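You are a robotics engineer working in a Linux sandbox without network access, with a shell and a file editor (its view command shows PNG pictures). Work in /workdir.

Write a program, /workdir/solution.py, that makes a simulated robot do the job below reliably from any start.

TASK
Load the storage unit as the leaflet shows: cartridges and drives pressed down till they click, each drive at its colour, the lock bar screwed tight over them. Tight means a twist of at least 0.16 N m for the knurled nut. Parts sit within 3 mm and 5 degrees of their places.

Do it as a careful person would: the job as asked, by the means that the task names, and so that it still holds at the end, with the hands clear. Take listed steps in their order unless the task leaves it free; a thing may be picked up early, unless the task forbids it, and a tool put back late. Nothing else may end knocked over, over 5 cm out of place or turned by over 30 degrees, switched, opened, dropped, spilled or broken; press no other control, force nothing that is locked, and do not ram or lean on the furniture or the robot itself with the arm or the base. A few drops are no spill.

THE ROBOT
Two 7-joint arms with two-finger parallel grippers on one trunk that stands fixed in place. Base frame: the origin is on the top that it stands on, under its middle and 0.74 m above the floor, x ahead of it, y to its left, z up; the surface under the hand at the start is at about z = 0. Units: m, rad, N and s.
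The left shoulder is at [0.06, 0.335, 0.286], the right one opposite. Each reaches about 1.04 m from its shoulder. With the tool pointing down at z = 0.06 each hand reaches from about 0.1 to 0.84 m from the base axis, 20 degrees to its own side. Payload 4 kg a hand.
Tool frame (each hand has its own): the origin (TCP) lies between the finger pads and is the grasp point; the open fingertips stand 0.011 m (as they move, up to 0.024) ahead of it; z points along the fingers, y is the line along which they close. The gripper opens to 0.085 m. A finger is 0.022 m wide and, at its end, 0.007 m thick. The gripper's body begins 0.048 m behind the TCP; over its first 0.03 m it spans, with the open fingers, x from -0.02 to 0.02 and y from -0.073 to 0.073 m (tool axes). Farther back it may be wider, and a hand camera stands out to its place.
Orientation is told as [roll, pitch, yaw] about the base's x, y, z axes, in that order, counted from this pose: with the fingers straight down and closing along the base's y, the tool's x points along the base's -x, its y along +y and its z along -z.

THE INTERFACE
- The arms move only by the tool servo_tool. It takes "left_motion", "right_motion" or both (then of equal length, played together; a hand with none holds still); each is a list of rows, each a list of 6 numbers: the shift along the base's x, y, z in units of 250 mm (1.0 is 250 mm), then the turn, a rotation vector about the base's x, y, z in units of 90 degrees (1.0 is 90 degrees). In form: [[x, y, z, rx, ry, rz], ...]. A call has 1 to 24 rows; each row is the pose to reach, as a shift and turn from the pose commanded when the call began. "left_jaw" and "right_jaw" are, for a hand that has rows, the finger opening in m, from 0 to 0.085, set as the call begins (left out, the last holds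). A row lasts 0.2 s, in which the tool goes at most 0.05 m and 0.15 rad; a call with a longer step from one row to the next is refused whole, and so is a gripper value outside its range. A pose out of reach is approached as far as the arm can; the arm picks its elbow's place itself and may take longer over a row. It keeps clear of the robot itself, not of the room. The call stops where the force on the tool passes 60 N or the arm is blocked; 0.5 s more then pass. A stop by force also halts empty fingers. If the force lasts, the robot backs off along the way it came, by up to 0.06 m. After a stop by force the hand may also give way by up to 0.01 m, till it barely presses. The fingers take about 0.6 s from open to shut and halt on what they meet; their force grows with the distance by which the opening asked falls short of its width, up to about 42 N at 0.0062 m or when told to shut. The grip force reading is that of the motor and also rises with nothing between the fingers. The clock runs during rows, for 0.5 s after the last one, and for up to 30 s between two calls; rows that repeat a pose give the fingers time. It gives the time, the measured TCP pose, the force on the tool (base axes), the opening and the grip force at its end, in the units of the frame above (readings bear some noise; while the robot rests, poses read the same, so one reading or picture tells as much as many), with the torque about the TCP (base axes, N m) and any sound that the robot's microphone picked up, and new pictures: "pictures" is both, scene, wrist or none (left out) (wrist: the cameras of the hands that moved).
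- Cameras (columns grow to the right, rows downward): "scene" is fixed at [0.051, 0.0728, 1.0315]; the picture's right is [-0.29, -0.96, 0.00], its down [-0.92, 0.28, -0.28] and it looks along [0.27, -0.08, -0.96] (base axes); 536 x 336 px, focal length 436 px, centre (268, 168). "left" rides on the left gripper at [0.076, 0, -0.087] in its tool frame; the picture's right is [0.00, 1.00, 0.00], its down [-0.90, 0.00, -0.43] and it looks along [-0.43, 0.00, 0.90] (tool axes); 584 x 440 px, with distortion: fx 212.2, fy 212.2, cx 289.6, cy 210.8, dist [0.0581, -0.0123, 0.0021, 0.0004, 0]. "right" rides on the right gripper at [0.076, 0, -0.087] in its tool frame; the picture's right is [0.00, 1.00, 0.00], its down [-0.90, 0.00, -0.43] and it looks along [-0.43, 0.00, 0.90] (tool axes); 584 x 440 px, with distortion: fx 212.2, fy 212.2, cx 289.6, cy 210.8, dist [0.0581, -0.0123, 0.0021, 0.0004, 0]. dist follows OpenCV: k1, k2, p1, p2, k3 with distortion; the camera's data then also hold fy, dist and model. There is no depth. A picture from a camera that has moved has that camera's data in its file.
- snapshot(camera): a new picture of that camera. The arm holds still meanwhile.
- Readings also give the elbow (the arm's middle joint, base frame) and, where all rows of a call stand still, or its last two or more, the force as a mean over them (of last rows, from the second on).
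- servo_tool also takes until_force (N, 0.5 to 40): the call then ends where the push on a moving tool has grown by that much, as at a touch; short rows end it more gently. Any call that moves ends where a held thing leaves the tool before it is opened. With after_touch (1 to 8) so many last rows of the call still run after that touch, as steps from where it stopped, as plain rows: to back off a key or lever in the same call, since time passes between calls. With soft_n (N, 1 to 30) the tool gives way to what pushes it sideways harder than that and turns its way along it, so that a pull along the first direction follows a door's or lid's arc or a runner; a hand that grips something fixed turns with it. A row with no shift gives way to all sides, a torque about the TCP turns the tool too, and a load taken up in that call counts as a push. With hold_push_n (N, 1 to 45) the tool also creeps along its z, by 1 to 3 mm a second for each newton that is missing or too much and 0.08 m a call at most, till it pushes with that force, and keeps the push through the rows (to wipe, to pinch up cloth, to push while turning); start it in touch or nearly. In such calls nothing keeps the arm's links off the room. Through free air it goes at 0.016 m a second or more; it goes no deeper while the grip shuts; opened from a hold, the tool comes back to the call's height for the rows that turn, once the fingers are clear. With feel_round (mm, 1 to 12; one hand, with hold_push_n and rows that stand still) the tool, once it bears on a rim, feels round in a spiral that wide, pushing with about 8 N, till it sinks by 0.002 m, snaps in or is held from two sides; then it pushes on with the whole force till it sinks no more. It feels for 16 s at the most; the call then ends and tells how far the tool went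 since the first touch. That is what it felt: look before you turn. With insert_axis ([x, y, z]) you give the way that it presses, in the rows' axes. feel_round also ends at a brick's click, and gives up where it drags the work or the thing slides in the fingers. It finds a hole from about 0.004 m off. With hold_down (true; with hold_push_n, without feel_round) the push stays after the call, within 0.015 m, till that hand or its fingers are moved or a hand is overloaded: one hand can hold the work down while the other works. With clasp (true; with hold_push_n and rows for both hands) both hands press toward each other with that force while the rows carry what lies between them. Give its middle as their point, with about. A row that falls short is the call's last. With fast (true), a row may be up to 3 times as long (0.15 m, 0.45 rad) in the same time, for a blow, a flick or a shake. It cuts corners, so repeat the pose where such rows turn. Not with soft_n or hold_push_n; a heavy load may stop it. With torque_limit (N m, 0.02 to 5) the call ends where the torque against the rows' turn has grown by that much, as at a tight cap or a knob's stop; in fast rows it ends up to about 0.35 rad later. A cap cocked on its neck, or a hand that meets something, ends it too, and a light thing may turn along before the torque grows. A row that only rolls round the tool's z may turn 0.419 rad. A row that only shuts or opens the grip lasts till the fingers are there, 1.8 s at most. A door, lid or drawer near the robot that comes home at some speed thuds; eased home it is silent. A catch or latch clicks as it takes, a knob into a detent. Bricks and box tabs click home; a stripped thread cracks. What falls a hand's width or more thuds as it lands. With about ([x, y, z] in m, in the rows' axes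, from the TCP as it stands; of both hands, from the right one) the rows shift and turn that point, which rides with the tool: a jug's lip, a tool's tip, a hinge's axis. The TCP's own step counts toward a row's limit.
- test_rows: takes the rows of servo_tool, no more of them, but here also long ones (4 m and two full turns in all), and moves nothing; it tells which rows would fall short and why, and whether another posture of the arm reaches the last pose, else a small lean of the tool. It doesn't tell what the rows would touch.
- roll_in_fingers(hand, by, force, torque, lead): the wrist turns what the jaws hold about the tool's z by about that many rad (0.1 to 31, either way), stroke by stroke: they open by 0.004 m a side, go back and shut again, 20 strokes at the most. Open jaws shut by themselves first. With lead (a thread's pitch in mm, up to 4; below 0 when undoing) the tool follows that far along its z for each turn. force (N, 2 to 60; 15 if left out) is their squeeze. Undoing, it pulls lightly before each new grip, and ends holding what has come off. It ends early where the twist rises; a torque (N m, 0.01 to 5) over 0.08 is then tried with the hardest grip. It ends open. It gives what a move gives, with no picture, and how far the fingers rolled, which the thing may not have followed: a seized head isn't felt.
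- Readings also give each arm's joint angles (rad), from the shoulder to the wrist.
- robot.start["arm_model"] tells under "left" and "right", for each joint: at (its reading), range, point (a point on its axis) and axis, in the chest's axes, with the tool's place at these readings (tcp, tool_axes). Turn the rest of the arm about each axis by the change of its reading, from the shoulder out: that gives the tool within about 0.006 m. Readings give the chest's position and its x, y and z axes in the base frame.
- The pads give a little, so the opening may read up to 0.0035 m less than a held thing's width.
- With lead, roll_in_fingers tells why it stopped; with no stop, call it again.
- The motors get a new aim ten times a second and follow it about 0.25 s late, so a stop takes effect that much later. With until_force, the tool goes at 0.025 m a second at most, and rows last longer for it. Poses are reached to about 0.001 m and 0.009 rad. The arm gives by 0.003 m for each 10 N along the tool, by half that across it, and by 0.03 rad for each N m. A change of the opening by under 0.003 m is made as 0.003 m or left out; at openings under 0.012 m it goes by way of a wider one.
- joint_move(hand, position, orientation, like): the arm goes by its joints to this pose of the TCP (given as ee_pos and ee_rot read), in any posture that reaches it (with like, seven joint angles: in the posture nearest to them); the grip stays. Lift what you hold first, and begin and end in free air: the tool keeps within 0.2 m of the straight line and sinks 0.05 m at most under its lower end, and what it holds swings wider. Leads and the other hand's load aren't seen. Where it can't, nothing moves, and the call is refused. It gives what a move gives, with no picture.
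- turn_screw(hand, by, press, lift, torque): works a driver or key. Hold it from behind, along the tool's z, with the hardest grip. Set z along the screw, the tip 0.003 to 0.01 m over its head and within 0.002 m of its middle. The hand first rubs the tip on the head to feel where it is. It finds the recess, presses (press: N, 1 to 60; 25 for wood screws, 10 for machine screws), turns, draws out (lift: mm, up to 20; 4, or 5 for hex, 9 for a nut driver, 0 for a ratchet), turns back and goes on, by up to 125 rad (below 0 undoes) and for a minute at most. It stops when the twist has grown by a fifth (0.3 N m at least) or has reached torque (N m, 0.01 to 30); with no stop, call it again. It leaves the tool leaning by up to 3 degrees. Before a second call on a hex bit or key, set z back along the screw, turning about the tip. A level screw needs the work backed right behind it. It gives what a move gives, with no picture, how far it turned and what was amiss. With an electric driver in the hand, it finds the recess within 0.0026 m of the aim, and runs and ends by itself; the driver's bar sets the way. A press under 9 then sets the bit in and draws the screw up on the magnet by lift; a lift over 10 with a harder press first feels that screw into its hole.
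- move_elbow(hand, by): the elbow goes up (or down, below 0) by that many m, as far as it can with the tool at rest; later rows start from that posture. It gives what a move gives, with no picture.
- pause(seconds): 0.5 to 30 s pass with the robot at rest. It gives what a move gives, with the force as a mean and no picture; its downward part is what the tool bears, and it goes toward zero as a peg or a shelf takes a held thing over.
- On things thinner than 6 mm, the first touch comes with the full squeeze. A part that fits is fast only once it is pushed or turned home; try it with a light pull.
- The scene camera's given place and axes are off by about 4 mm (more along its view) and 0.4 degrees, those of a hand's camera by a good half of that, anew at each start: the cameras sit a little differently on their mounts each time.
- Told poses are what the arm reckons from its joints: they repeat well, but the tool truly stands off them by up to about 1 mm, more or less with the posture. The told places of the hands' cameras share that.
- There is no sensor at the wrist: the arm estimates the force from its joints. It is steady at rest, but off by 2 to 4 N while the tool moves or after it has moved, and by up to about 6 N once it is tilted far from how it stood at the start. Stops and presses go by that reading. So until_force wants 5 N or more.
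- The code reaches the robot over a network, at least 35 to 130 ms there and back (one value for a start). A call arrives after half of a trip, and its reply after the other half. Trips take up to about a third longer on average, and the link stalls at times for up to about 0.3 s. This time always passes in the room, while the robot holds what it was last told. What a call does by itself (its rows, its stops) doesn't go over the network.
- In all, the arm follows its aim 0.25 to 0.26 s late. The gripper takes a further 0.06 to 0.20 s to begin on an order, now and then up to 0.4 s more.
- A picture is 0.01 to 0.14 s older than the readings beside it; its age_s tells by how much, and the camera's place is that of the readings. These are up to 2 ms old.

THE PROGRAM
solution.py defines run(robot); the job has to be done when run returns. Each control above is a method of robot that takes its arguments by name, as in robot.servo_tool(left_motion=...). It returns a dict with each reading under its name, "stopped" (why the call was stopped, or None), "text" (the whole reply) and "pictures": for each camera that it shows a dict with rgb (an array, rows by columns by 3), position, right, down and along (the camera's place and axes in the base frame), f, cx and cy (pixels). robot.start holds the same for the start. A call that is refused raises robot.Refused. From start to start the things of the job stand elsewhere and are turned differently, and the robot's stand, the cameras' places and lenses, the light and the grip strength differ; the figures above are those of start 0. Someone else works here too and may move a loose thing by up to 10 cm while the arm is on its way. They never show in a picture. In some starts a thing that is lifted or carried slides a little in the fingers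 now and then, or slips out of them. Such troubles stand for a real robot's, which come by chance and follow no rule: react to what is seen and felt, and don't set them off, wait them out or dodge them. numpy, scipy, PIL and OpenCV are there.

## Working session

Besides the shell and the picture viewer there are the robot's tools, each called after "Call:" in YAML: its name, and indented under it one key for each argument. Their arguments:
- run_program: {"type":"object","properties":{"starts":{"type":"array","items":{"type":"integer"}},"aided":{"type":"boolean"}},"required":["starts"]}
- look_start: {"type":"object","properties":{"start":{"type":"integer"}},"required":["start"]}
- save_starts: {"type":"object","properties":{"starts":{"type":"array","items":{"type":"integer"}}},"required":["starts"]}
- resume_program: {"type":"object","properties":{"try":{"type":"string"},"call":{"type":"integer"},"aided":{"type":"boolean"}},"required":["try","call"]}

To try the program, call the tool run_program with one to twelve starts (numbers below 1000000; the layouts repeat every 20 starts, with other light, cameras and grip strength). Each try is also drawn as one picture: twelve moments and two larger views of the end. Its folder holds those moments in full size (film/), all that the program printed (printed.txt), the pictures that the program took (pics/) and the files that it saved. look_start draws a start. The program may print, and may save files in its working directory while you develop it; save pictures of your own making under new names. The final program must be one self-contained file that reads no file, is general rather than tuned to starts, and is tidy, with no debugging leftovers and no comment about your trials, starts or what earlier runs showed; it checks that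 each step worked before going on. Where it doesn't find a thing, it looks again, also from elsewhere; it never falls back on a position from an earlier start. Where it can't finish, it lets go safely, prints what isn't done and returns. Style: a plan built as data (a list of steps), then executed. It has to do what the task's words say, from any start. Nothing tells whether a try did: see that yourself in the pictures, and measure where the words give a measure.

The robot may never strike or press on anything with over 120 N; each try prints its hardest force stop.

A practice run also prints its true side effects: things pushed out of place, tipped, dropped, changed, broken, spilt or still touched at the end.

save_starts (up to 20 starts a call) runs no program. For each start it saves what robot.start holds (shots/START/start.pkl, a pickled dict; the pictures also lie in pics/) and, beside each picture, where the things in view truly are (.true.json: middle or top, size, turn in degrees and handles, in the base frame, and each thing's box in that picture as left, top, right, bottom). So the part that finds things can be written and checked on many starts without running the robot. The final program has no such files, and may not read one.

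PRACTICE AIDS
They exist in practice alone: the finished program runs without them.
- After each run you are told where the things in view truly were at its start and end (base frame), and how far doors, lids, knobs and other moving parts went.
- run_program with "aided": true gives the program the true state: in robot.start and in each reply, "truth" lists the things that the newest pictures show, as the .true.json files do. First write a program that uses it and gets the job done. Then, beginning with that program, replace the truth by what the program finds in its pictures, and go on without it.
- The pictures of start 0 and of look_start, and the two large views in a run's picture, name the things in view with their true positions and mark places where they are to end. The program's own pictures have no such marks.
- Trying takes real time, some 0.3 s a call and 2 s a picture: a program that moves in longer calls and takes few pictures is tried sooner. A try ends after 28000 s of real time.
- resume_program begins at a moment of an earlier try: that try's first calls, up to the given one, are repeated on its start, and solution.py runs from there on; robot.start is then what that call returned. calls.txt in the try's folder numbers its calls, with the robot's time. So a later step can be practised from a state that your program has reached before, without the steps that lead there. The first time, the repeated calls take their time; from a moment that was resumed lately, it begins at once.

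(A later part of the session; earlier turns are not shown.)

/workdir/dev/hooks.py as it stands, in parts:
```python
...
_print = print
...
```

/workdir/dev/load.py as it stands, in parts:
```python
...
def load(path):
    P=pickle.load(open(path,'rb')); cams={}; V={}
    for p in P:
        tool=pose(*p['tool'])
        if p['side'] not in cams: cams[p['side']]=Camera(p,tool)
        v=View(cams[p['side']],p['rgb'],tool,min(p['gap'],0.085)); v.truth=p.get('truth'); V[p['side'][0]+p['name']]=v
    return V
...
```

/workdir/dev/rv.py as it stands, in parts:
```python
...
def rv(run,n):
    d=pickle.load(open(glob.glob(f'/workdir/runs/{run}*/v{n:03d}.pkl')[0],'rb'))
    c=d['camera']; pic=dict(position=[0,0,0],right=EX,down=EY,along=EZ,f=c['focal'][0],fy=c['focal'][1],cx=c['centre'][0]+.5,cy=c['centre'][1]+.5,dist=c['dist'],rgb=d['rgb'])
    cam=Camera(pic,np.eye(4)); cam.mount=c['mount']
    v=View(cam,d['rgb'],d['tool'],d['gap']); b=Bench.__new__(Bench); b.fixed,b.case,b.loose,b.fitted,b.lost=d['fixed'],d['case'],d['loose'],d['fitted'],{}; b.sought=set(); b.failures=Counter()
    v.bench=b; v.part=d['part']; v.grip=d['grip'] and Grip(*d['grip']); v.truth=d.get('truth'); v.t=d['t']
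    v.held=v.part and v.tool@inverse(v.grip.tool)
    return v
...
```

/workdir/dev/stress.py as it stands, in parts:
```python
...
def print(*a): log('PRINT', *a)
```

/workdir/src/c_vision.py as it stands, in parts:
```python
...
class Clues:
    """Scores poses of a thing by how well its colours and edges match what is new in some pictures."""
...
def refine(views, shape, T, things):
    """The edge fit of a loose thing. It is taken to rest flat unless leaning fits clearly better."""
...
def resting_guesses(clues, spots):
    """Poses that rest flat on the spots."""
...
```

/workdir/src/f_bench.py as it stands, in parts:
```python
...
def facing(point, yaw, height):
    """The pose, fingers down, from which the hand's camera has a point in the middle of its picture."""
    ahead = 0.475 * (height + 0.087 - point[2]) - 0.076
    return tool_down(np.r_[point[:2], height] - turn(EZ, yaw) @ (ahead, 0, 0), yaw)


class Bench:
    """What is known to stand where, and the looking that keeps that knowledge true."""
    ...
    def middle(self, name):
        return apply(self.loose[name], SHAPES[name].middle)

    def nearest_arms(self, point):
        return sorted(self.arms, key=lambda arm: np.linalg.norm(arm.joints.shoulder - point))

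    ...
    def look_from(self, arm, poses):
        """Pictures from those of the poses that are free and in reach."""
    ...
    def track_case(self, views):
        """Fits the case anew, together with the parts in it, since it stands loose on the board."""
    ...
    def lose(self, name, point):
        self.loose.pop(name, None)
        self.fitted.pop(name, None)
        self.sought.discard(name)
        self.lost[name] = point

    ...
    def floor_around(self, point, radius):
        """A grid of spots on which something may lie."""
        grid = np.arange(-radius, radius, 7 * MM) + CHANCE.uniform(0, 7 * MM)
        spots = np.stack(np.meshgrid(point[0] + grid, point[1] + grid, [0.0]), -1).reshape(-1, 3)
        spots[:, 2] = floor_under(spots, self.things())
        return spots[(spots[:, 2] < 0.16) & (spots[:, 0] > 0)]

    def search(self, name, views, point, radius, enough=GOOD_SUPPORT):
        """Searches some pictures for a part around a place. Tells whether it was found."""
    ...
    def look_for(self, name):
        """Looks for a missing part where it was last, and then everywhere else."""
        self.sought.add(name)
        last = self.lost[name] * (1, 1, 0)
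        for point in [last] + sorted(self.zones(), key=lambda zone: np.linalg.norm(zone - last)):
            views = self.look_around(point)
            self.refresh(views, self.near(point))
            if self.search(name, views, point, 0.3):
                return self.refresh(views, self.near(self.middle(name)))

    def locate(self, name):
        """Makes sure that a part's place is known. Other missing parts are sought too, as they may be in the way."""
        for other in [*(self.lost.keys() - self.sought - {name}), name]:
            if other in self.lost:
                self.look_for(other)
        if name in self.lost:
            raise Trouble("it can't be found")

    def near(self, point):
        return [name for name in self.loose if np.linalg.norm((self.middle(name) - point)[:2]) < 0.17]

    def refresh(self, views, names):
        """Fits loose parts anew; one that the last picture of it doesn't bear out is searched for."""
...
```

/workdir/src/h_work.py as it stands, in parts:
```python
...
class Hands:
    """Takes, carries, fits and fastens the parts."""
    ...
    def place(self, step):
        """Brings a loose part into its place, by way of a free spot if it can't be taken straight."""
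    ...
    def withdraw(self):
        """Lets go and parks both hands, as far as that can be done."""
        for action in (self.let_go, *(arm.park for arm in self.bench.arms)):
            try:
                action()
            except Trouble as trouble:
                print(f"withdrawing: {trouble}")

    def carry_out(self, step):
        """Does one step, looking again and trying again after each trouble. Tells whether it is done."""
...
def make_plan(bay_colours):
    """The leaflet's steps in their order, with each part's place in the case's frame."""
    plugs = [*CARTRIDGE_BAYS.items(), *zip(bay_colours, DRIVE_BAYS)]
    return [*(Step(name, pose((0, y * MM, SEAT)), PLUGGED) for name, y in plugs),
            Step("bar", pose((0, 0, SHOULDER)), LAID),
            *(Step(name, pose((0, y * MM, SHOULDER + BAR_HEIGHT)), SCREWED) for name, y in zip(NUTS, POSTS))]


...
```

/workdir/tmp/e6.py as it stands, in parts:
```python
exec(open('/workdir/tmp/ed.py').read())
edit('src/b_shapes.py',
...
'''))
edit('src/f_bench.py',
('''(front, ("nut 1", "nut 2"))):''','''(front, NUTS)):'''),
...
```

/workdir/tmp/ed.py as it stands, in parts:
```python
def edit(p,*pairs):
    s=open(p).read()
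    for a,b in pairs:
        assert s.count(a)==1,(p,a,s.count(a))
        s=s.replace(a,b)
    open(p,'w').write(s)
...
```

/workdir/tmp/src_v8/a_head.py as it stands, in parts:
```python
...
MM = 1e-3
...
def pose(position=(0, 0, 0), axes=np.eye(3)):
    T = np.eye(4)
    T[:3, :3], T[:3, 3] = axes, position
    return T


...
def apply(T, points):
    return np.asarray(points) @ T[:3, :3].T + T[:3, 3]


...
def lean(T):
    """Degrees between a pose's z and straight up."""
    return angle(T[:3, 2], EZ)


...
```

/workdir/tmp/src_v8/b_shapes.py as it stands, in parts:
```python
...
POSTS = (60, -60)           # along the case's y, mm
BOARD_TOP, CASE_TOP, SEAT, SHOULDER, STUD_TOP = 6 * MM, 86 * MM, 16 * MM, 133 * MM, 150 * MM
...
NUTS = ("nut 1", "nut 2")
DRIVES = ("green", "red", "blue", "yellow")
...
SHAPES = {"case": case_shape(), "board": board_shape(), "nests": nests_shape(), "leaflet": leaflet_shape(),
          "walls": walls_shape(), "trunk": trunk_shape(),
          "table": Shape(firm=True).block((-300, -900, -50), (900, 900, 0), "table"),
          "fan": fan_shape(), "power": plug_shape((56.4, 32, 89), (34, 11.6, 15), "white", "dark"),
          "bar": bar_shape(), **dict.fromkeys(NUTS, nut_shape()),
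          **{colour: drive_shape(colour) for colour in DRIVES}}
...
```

```bash
cd /workdir && cat > tmp/nook.py <<'E'
exec(open('/workdir/dev/rv.py').read())
cases=[('034_start403',133,'nut 1',(-25.5,55)),('034_start403',148,'nut 1',(-25.5,55)),('034_start406',151,'nut 2',(29.5,-57)),('034_start407',141,'nut 2',(-34,-57)),('034_start406',154,'nut 2',(29.5,-57)),
       ('034_start401',88,'nut 1',None),('034_start400',179,'nut 2',None),('034_start404',111,'nut 2',None),('034_start402',160,'nut 1',None),('034_start403',136,'nut 1',(-25.5,55))]
for run,n,name,true in cases[int(sys.argv[1])::2]:
    vs=[rv(run,k) for k in (n-2,n-1,n)]; b=vs[-1].bench; b.lose(name,b.case[:3,3]); b.track_case(vs); out=[]
    shape,things=SHAPES[name],b.things()
    for views in [vs]+[[v] for v in vs]:
        t0=time.time(); spots=b.floor_around(b.case[:3,3],0.08); spots=spots[np.abs(spots[:,2]-CASE_TOP)<MM]
        clues=Clues(views,shape,things); found=[]
        for T in resting_guesses(clues,spots):
            s=refine(views,shape,T,things)
            if s.flat: found.append((s.support,clues(s.pose[None])[0],s.pose))
        g=max(found,key=lambda g:g[0]+g[1]/3,default=None)
        out.append('-' if g is None else f"{((apply(g[2],shape.middle)-b.case[:3,3])*1e3).round().astype(int).tolist()} l{lean(g[2]):.0f} s{g[0]:.2f} c{g[1]:.2f}")
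    print(run[-3:],n,true,' | '.join(out),f'{time.time()-t0:.0f}s',flush=True)
E
(OMP_NUM_THREADS=1 python3 tmp/nook.py 0 > tmp/ip0.txt 2>&1 & OMP_NUM_THREADS=1 python3 tmp/nook.py 1 > tmp/ip1.txt 2>&1; wait); cat tmp/ip0.txt tmp/ip1.txt
```

```text
403 133 (-25.5, 55) [30, -88, 98] l90 s0.51 c0.15 | [-25, 55, 93] l180 s0.46 c0.38 | [30, -92, 98] l90 s0.53 c0.09 | - 2s
406 151 (29.5, -57) [34, 88, 98] l90 s0.46 c0.33 | - | [23, -74, 98] l90 s0.64 c-0.02 | [28, -58, 93] l180 s0.82 c0.76 1s
406 154 (29.5, -57) [28, -58, 93] l180 s0.67 c0.40 | [-35, 86, 98] l90 s0.34 c0.41 | [22, -69, 98] l90 s0.66 c0.40 | [28, -58, 93] l180 s0.74 c1.15 2s
400 179 None [30, -88, 98] l90 s0.46 c0.14 | - | [23, -75, 98] l90 s0.89 c-0.02 | [31, -89, 98] l90 s0.48 c0.68 2s
402 160 None [34, 90, 98] l90 s0.45 c0.19 | [50, 82, 98] l90 s0.69 c0.84 | [34, 90, 98] l90 s0.63 c0.36 | [-48, 77, 93] l0 s0.60 c0.51 2s
403 148 (-25.5, 55) [35, 87, 98] l90 s0.42 c0.11 | - | [39, 86, 98] l90 s0.45 c0.22 | [32, -84, 98] l90 s0.30 c0.28 2s
407 141 (-34, -57) [-34, -58, 93] l180 s0.86 c0.45 | [-34, -58, 93] l180 s0.86 c1.11 | [24, 93, 117] l90 s0.61 c0.26 | [27, 65, 98] l90 s0.38 c0.56 2s
401 88 None [32, 91, 98] l90 s0.58 c0.23 | [-8, -70, 98] l90 s0.33 c0.25 | [24, -74, 98] l90 s0.71 c0.01 | [27, 67, 98] l90 s0.33 c0.51 2s
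404 111 None [31, -89, 98] l90 s0.50 c0.14 | [49, -81, 98] l90 s0.71 c0.62 | [40, 91, 98] l90 s0.52 c0.45 | [33, -88, 98] l90 s0.60 c0.46 2s
403 136 (-25.5, 55) [-25, 55, 93] l180 s0.53 c0.30 | [-25, 55, 93] l180 s0.56 c0.90 | [39, 88, 98] l90 s0.47 c0.26 | [27, 54, 98] l90 s0.50 c0.53 2s
```

```bash
cd /workdir && python3 - <<'E'
exec(open('/workdir/tmp/ed.py').read())
edit('src/f_bench.py',
('''                return self.refresh(views, self.near(self.middle(name)))

''','''                return self.refresh(views, self.near(self.middle(name)))
        if name in NUTS:
            self.look_in_nooks(name)

    def look_in_nooks(self, name):
        """A nut hardly shows on the dark case: the nooks beside the posts are each looked into from close by."""
        nooks = apply(self.case, [(x * MM, y * MM, CASE_TOP) for x in (-28, 28) for y in POSTS])
        for nook in sorted(nooks, key=lambda nook: np.linalg.norm(nook - self.lost[name])):
            yaw = 175 if nook[0] > self.case[0, 3] else 0
            looks = (self.look_from(arm, [facing(nook, arm.sign * yaw, 0.19)]) for arm in self.nearest_arms(nook))
            if self.search(name, next(filter(None, looks), []), nook, 0.024):
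                return

'''))
E
cat > dev/mkresume.py <<'E'
"""mkresume RUN PIC PART -> dev/res.py (state for a resumed dev run); prints the call to resume at"""
import sys,pickle,glob,base64,zlib,numpy as np
run,n,part=sys.argv[1],int(sys.argv[2]),sys.argv[3]; start=int(run.split('start')[1])
S=pickle.load(open(f'/workdir/shots/{start}/start.pkl','rb')); mounts={}
for k in range(1,n+1):
    d=pickle.load(open(f'/workdir/runs/{run}/v{k:03d}.pkl','rb')); mounts[d['side']]=d['camera']['mount']
pics={s:{**S['pictures'][s],'rgb':np.zeros_like(S['pictures'][s]['rgb'])} for s in ('left','right')}
state=dict(start={**{k:S[k] for k in ('arm_model','chest position','chest axes')},'pictures':pics},mounts=mounts,**{k:d[k] for k in ('fixed','case','loose','fitted')})
open('/workdir/dev/res.py','w').write(f"PART={part!r}\nBLOB={base64.b64encode(zlib.compress(pickle.dumps(state)))!r}\n"+'''
def run(robot):
    import base64, zlib
    warnings.filterwarnings("ignore", "Gimbal lock")
    state = pickle.loads(zlib.decompress(base64.b64decode(BLOB)))
    class Proxy:
        start = {**robot.start, **state['start']}
        def __getattr__(self, k): return getattr(robot, k)
    b = Bench(Proxy()); hands = Hands(b)
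    b.fixed, b.case, b.loose, b.fitted = (state[k] for k in ('fixed', 'case', 'loose', 'fitted'))
    for arm in b.arms:
        arm.camera.mount = state['mounts'][arm.side]
        arm.joints.room = [(SHAPES[name], b.fixed[name]) for name in ("walls", "leaflet", "table")]
    step = [s for s in make_plan(DRIVES) if s.part == PART][0]
    b.lose(PART, apply(b.case, step.place[:3, 3]))
    if PART in NUTS:
        for nook in apply(b.case, [(x * MM, y * MM, CASE_TOP) for x in (-28, 28) for y in POSTS]):
            arm = b.nearest_arms(nook)[0]
            b.look_from(arm, [facing(nook, arm.sign * 175 * (nook[0] > b.case[0, 3]), 0.19)])
        b.look_in_nooks(PART)
    global ATTEMPTS
    ATTEMPTS = 3
    _print(hands.carry_out(step)); hands.withdraw()
''')
calls=[l.split() for l in open(f'/workdir/runs/{run}/calls.txt')]
print('t',d['t'],'call',min(calls,key=lambda c:abs(float(c[1])-d['t'])))
E
```

```text
(no output)
```

Call:
save_starts:
  starts: [403,405,406,407]

```text
shots/403: start.pkl, pics/000_scene.true.json, pics/000_right.true.json, pics/000_left.true.json
shots/405: start.pkl, pics/000_scene.true.json, pics/000_right.true.json, pics/000_left.true.json
shots/406: start.pkl, pics/000_scene.true.json, pics/000_right.true.json, pics/000_left.true.json
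shots/407: start.pkl, pics/000_scene.true.json, pics/000_right.true.json, pics/000_left.true.json
```

```bash
cd /workdir && md5sum solution.py tmp/sol_v8_final.py && ls && ls src dev tmp | head -150
```

```text
98c118a5b7c84088114d9bbdef9e5a31  solution.py
98c118a5b7c84088114d9bbdef9e5a31  tmp/sol_v8_final.py
build.sh
dev
log.txt
pics
runs
shots
solution.py
src
start0
tmp
dev:
base.py
bench_plan.py
bench_search.py
bs.sh
ends.py
exp_drag.py
exp_twist.py
exp_wrist.py
hooks.py
layouts.py
load.py
meas.py
mkfallen.py
mkresume.py
mouth.py
nutfeel.py
nuts.py
plan.py
replay.py
rv.py
short.py
story.py
stress.py
vis0.py

src:
a_head.py
b_shapes.py
c_vision.py
d_arm.py
e_grips.py
f_bench.py
g_moves.py
h_work.py

tmp:
147.png
193.png
a.png
b.png
base0.txt
base1.txt
blue152.pkl
bp0.txt
bp1.txt
bs0.txt
bs1.txt
c.py
cal.pkl
colstats.pkl
colstats2.pkl
dbg.py
e1.py
e10.py
e11.py
e12.py
e2.py
e3.py
e4.py
e5.py
e6.py
e7.py
e8.py
e9.py
e_tidy.py
ed.py
ends021.png
ends022.png
fallen.pkl
inplace.py
ip0.txt
ip1.txt
keep_solution.py
l0.txt
l1.txt
lay0.txt
lay1.txt
mem.log
mkfallen.log
mon.txt
moved.py
n179.png
nook.py
nuthold.pkl
nutseq.pkl
nutviews.pkl
o1
o1.txt
o2
o2.txt
o20.png
o21.png
o23.png
o25.png
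poses.pkl
poses103.pkl
q2.py
q201.py
q3.py
q4.py
q5.py
q6.py
q9.pkl
q9b.pkl
qw.py
r300.py
rake.py
ref.pkl
rolled.py
s300.png
scenes0.png
scenes1.png
sol_v1.py
sol_v3b_final.py
sol_v4_dev.py
sol_v5_final.py
sol_v7_final.py
sol_v8_final.py
src_v1
src_v1b
src_v2
src_v3
src_v3b
src_v4
src_v4_untested
src_v5
src_v6
src_v7
src_v8
t1.py
t10.py
t11.py
t12.py
t13.py
t14.py
t15.py
t16.py
t17.py
t18.py
t19.py
t2.py
t20.py
t20b.py
t20c.py
t21.py
t22.py
t23.py
t24.py
t25.py
```

```bash
cd /workdir && wc -l src/*.py && cat build.sh && diff -r tmp/src_v8 src | head -700
```

```text
   107 src/a_head.py
   351 src/b_shapes.py
   532 src/c_vision.py
   191 src/d_arm.py
    62 src/e_grips.py
   258 src/f_bench.py
   190 src/g_moves.py
   402 src/h_work.py
  2093 total
#!/bin/sh
# joins the sources; extra files (experiments) may be given as arguments; with none, log lines are stripped
cd /workdir && python3 - "$@" <<'P'
import glob,sys,re
files=sorted(glob.glob('src/[a-z]_*.py'))+sys.argv[1:]
text='\n\n\n'.join(open(f).read().strip('\n') for f in files)+'\n'
if len(sys.argv)==1: text=re.sub(r'(?m)^ *log\(.*\n','',text)
compile(text,'solution.py','exec')
open('solution.py','w').write(text)
P
diff -r tmp/src_v8/c_vision.py src/c_vision.py
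350c350
< LEAST_SUPPORT = 0.5
---
> LEAST_SUPPORT, GOOD_SUPPORT = 0.5, 0.85
393c393
<         if 0.4 < best[1] < 0.85:
---
>         if 0.4 < best[1] < GOOD_SUPPORT:
496c496
<         if best[1] > 0.85:
---
>         if best[1] > GOOD_SUPPORT:
diff -r tmp/src_v8/e_grips.py src/e_grips.py
9a10,20
> def drawn_back(tool):
>     """The tool moved up off a part, along the faces of its pads."""
>     closing = tool[:3, 1]
>     return shifted(tool, 0.03 * unit(EZ - closing[2] * closing))
> 
> 
> def way_down(tool):
>     """The poses through which the hand comes down to a part."""
>     return [raised(drawn_back(tool)), drawn_back(tool), tool]
> 
> 
diff -r tmp/src_v8/f_bench.py src/f_bench.py
141,142c141,145
<     def height_in_place(self, name, place, views):
<         """How far above its place in the case a part stands; None if it isn't there."""
---
>     def height_in_place(self, name, place, views, wary=False):
>         """How far above its place in the case a part stands; None if it isn't there.
> 
>         With `wary` it is also searched for nearby, since in the mouth of its place it shows many of the same edges.
>         """
145a149,152
>         if wary and LEAST_SUPPORT < support < GOOD_SUPPORT:
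>             rival = search(views, shape, things, self.floor_around(goal[:3, 3], 0.08), GOOD_SUPPORT)
>             if rival is not None:
>                 T, support = best_fit(views, shape, [T, shape.like(rival, goal)], things, ALONG_Z, reaches=(1.5, 1.5))
168,171c175,176
<     def search(self, name, views, point, radius, enough=0.85):
<         """Searches some pictures for a part around a place. Tells whether it was found."""
<         if name not in self.lost:
<             self.lose(name, point)
---
>     def floor_around(self, point, radius):
>         """A grid of spots on which something may lie."""
175,176c180,186
<         spots = spots[(spots[:, 2] < 0.16) & (spots[:, 0] > 0)]
<         T = search(views, SHAPES[name], self.things(), spots, enough) if views else None
---
>         return spots[(spots[:, 2] < 0.16) & (spots[:, 0] > 0)]
> 
>     def search(self, name, views, point, radius, enough=GOOD_SUPPORT):
>         """Searches some pictures for a part around a place. Tells whether it was found."""
>         if name not in self.lost:
>             self.lose(name, point)
>         T = search(views, SHAPES[name], self.things(), self.floor_around(point, radius), enough) if views else None
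200a211,221
>         if name in NUTS:
>             self.look_in_nooks(name)
> 
>     def look_in_nooks(self, name):
>         """A nut hardly shows on the dark case: the nooks beside the posts are each looked into from close by."""
>         nooks = apply(self.case, [(x * MM, y * MM, CASE_TOP) for x in (-28, 28) for y in POSTS])
>         for nook in sorted(nooks, key=lambda nook: np.linalg.norm(nook - self.lost[name])):
>             yaw = 175 if nook[0] > self.case[0, 3] else 0
>             looks = (self.look_from(arm, [facing(nook, arm.sign * yaw, 0.19)]) for arm in self.nearest_arms(nook))
>             if self.search(name, next(filter(None, looks), []), nook, 0.024):
>                 return
diff -r tmp/src_v8/g_moves.py src/g_moves.py
8c8,9
< LONGEST_SHOVE, BEHIND = 0.12, 22 * MM       # a shove begins so far behind the part
---
> LONGEST_SHOVE = 0.12
> PUSH_GAP, RAKE_GAP = 12 * MM, 2.5 * MM      # between the fingers and the part when a shove begins
27c28
<     upward = (clearance(hand, path_through([raised(T), T], 0.015, 1)[:-1], things).min(initial=0) for T in (start, end))
---
>     upward = (clearance(hand, path_through(way_down(T), 0.015, 1)[:-1], things).min() for T in (start, end))
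32c33
<         lifted, over = raised(start, height), raised(end, height)
---
>         lifted, over = raised(drawn_back(start), height), raised(end, height)
105c106
<         shifts = np.outer(np.arange(0.01, 0.205, 0.01), way)
---
>         shifts = np.outer(np.arange(0.01, 0.202, 0.005), way)
107c108
<         free &= floor_under(bench.middle(name) + shifts, things) > lowest(shape, T) - 0.02
---
>         free &= floor_under(bench.middle(name) + shifts + 4 * MM * way, things) > lowest(shape, T) - 0.02
109c110
<         for shift in shifts[np.logical_and.accumulate(free)][2::3]:
---
>         for shift in shifts[np.logical_and.accumulate(free)][::-6]:
119a121,143
> def pushes(middle, hull, way, height):
>     """Costs and poses for the shut fingers to stand behind a part, with their tips at a height."""
>     for aside, yaw, pitch in itertools.product((0, 12, -12, 24, -24), range(0, 360, 30), (0, 20, -20, 40, -40)):
>         line = middle + aside * MM * np.cross(EZ, way)
>         met = hull[(np.abs((hull - line) @ np.cross(EZ, way)) < 5 * MM) & (hull[:, 2] < height + 0.03)]
>         if len(met):
>             behind = line + (((met - line) @ way).min() - PUSH_GAP - 10 * MM) * way
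>             axes = swing(EX, way) @ turn(EZ, yaw) @ turn(EY, pitch) @ DOWN
>             start = pose(np.r_[behind[:2], height + abs(pitch) / 5 * MM], axes) @ pose(-fingertip(0) * EZ)
>             yield abs(aside) / 30 + abs(pitch) / 200 + 0.1 * (yaw % 90 > 0), start
> 
> 
> def rakes(middle, hull, way):
>     """Costs and poses for one finger of the open hand to lean over a part, with its tip behind the part's top."""
>     for aside, yaw, slant, depth in itertools.product((0, 3, -3, 6, -6), (90, -90), (20, 28, 36, 44), (2.5, 7)):
>         axes = swing(EX, way) @ turn(EY, slant)
>         tip = np.r_[middle[:2], hull[:, 2].max() - depth * MM] + aside * MM * np.cross(EZ, way)
>         pad = axes[:, 0]
>         tip += (((hull[hull[:, 2] > tip[2]] - tip) @ pad).min() / (way @ pad) - RAKE_GAP) * way
>         start = pose(tip + FULL_OPENING / 2 * pad, axes @ turn(EZ, yaw) @ DOWN) @ pose(-fingertip(FULL_OPENING) * EZ)
>         yield abs(aside) / 30 + slant / 200 - depth / 10, start
> 
> 
121,122c145,149
<     """Moves in which the shut fingers push a part to where it can be gripped; the bar on its side is tipped over."""
<     shape, T, things, hand = SHAPES[name], bench.loose[name], bench.things(name), gripper_points(0, 0)
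---
>     """Moves in which the fingers push a part to where it can be gripped.
> 
>     The bar on its side is tipped over, and a nut in a nook is raked out.
>     """
>     shape, T, middle, things = SHAPES[name], bench.loose[name], bench.middle(name), bench.things(name)
129,142c156,162
<     for shift in shifts:
<         way, ways = unit(shift), []
<         for aside, yaw, pitch in itertools.product((0, 12, -12, 24, -24), range(0, 360, 30), (0, 20, -20, 40, -40)):
<             middle = bench.middle(name) + aside * MM * np.cross(EZ, way)
<             met = hull[(np.abs((hull - middle) @ np.cross(EZ, way)) < 5 * MM) & (hull[:, 2] < height + 0.03)]
<             if len(met):
<                 tips = np.r_[(middle + (((met - middle) @ way).min() - BEHIND) * way)[:2], height + abs(pitch) / 5 * MM]
<                 axes = swing(EX, way) @ turn(EZ, yaw) @ turn(EY, pitch) @ DOWN
<                 start = pose(tips, axes) @ pose(-fingertip(0) * EZ)
<                 cost = abs(aside) / 30 + abs(pitch) / 200 + 0.1 * (yaw % 90 > 0)
<                 ways += [(cost + strain(arm, start) + strain(arm, shifted(start, shift)), arm, start)
<                          for arm in bench.arms]
<         ways = [w for w in sorted(ways, key=lambda w: w[0]) if w[0] < np.inf]
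<         room = clearance(hand, [start for _, _, start in ways], bench.things())
---
>     for raking, shift in itertools.product((False, True) if shape.round else (False,), shifts):
>         way, opening, gap = unit(shift), FULL_OPENING * raking, RAKE_GAP if raking else PUSH_GAP
>         stances = rakes(middle, hull, way) if raking else pushes(middle, hull, way, height)
>         ways = [(cost + strain(arm, start) + strain(arm, shifted(start, shift)), arm, start)
>                 for cost, start in stances for arm in bench.arms]
>         ways, hand = [w for w in sorted(ways, key=lambda w: w[0]) if w[0] < np.inf], gripper_points(opening, opening)
>         room = clearance(hand, [start for _, _, start in ways], things if raking else bench.things())
144,145c164
<             end = shifted(start, shift + (BEHIND - 10 * MM) * way)
<             poses = [raised(start), start, end, raised(end)]
---
>             poses = way_down(start) + way_down(shifted(start, shift + gap * way))[::-1]
148c167
<                 yield Move("shove", arm, Grip(inverse(T) @ start, 0, 0, 0, None), shifted(T, shift), poses)
---
>                 yield Move("shove", arm, Grip(inverse(T) @ start, opening, opening, 0, None), shifted(T, shift), poses)
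diff -r tmp/src_v8/h_work.py src/h_work.py
21c21
<         self.felt_empty = False     # the fingers have found nothing in the place that is being filled
---
>         self.felt_amiss = False     # the fingers have found that the part at hand isn't in its place
63a64,67
>             if floor_under(bench.middle(name)[None], [(SHAPES["case"], bench.case)]).any():
>                 on_case = inverse(bench.case) @ planned
>                 bench.track_case(views)
>                 bench.loose[name] = bench.case @ on_case
74,75c78,79
<         tool = self.bench.loose[name] @ grip.tool
<         poses = [shifted(tool, lift * EZ) for lift in np.arange(0.03, 0.3, 0.01)]
---
>         tool = drawn_back(self.bench.loose[name] @ grip.tool)
>         poses = [shifted(tool, lift * EZ) for lift in np.arange(0, 0.265, 0.01)]
83,84c87,88
<         arm.settle(raised(tool, arm.tool[2, 3]), jaw=grip.opening)
<         met = arm.touch(tool, TOUCH)
---
>         arm.settle(raised(drawn_back(tool), arm.tool[2, 3]), jaw=grip.opening)
>         met = arm.touch(drawn_back(tool), TOUCH) or arm.touch(tool, TOUCH)
96a101
>             arm.go(drawn_back(arm.tool), 0.01)
102,103c107,108
<         """Pushes a part along with the shut fingers. Where it ends up has to be seen."""
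<         arm, shift = move.arm, (move.poses[2] - move.poses[1])[:3, 3]
---
>         """Pushes a part along with the fingers. Where it ends up has to be seen."""
>         arm, shift = move.arm, (move.poses[3] - move.poses[2])[:3, 3]
105a111,115
>         if reached:
>             arm.touch(shifted(arm.tool, shift), TOUCH)
>             log('shoved', shift * 1e3, (arm.tool - move.poses[2])[:3, 3] * 1e3)
>             arm.go(shifted(arm.tool, -5 * MM * unit(shift)))
>         arm.go(drawn_back(arm.tool), 0.01)
108,111d117
<         arm.touch(shifted(arm.tool, shift), TOUCH)
<         log('shoved', shift * 1e3, (arm.tool - move.poses[1])[:3, 3] * 1e3)
<         arm.go(shifted(arm.tool, -5 * MM * unit(shift)))
<         arm.go(shifted(arm.tool, 0.03 * EZ), 0.01)
117c123
<         self.carry(shifted(self.arm.tool, 0.02 * EZ), 0.01)
---
>         self.carry(drawn_back(self.arm.tool), 0.01)
148c154
<         self.arm.go(shifted(self.arm.tool, 0.03 * EZ), 0.01)
---
>         self.arm.go(drawn_back(self.arm.tool), 0.01)
184,185c190,193
<             arm.settle(target)
<             self.check_hold()
---
>             try:
>                 arm.settle(target)
>             finally:
>                 self.check_hold()
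220c228
<                 self.felt_empty = False
---
>                 self.felt_amiss = False
242a251,254
>         self.felt_amiss = arm.gap > 6 * MM
>         if self.felt_amiss:
>             arm.jaw(FULL_OPENING)
>             raise Trouble("the fingers met something over its place")
249,250c261,262
<             self.felt_empty = short < -5 * MM
<             if self.felt_empty or short < 3 * MM and any("snap" in each.sounds for each in bench.arms):
---
>             self.felt_amiss = short < -5 * MM
>             if self.felt_amiss or short < 3 * MM and any("snap" in each.sounds for each in bench.arms):
277c289
<         arm.go(shifted(arm.tool, 0.03 * EZ), 0.01)
---
>         arm.go(drawn_back(arm.tool), 0.01)
295c307,310
<             self.arm.touch(shifted(self.arm.tool, -self.arm.tool[2, 3] * EZ), TOUCH)
---
>             with contextlib.suppress(Trouble):
>                 for height in np.arange(self.arm.tool[2, 3] - 0.02, -0.02, -0.02):
>                     if self.arm.touch(pose(np.r_[self.arm.tool[:2, 3], height], self.arm.tool[:3, :3]), TOUCH):
>                         break
307,309c322,324
<         if step.part in bench.lost and not self.felt_empty:
<             height = bench.height_in_place(step.part, step.place, views)
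<             if height is not None:
---
>         if step.part in bench.lost and not self.felt_amiss:
>             height = bench.height_in_place(step.part, step.place, views, wary=True)
>             if height is not None and step.place[2, 3] + height < step.joint.inside:
325c340
<         self.felt_empty = False
---
>         self.felt_amiss = False
```

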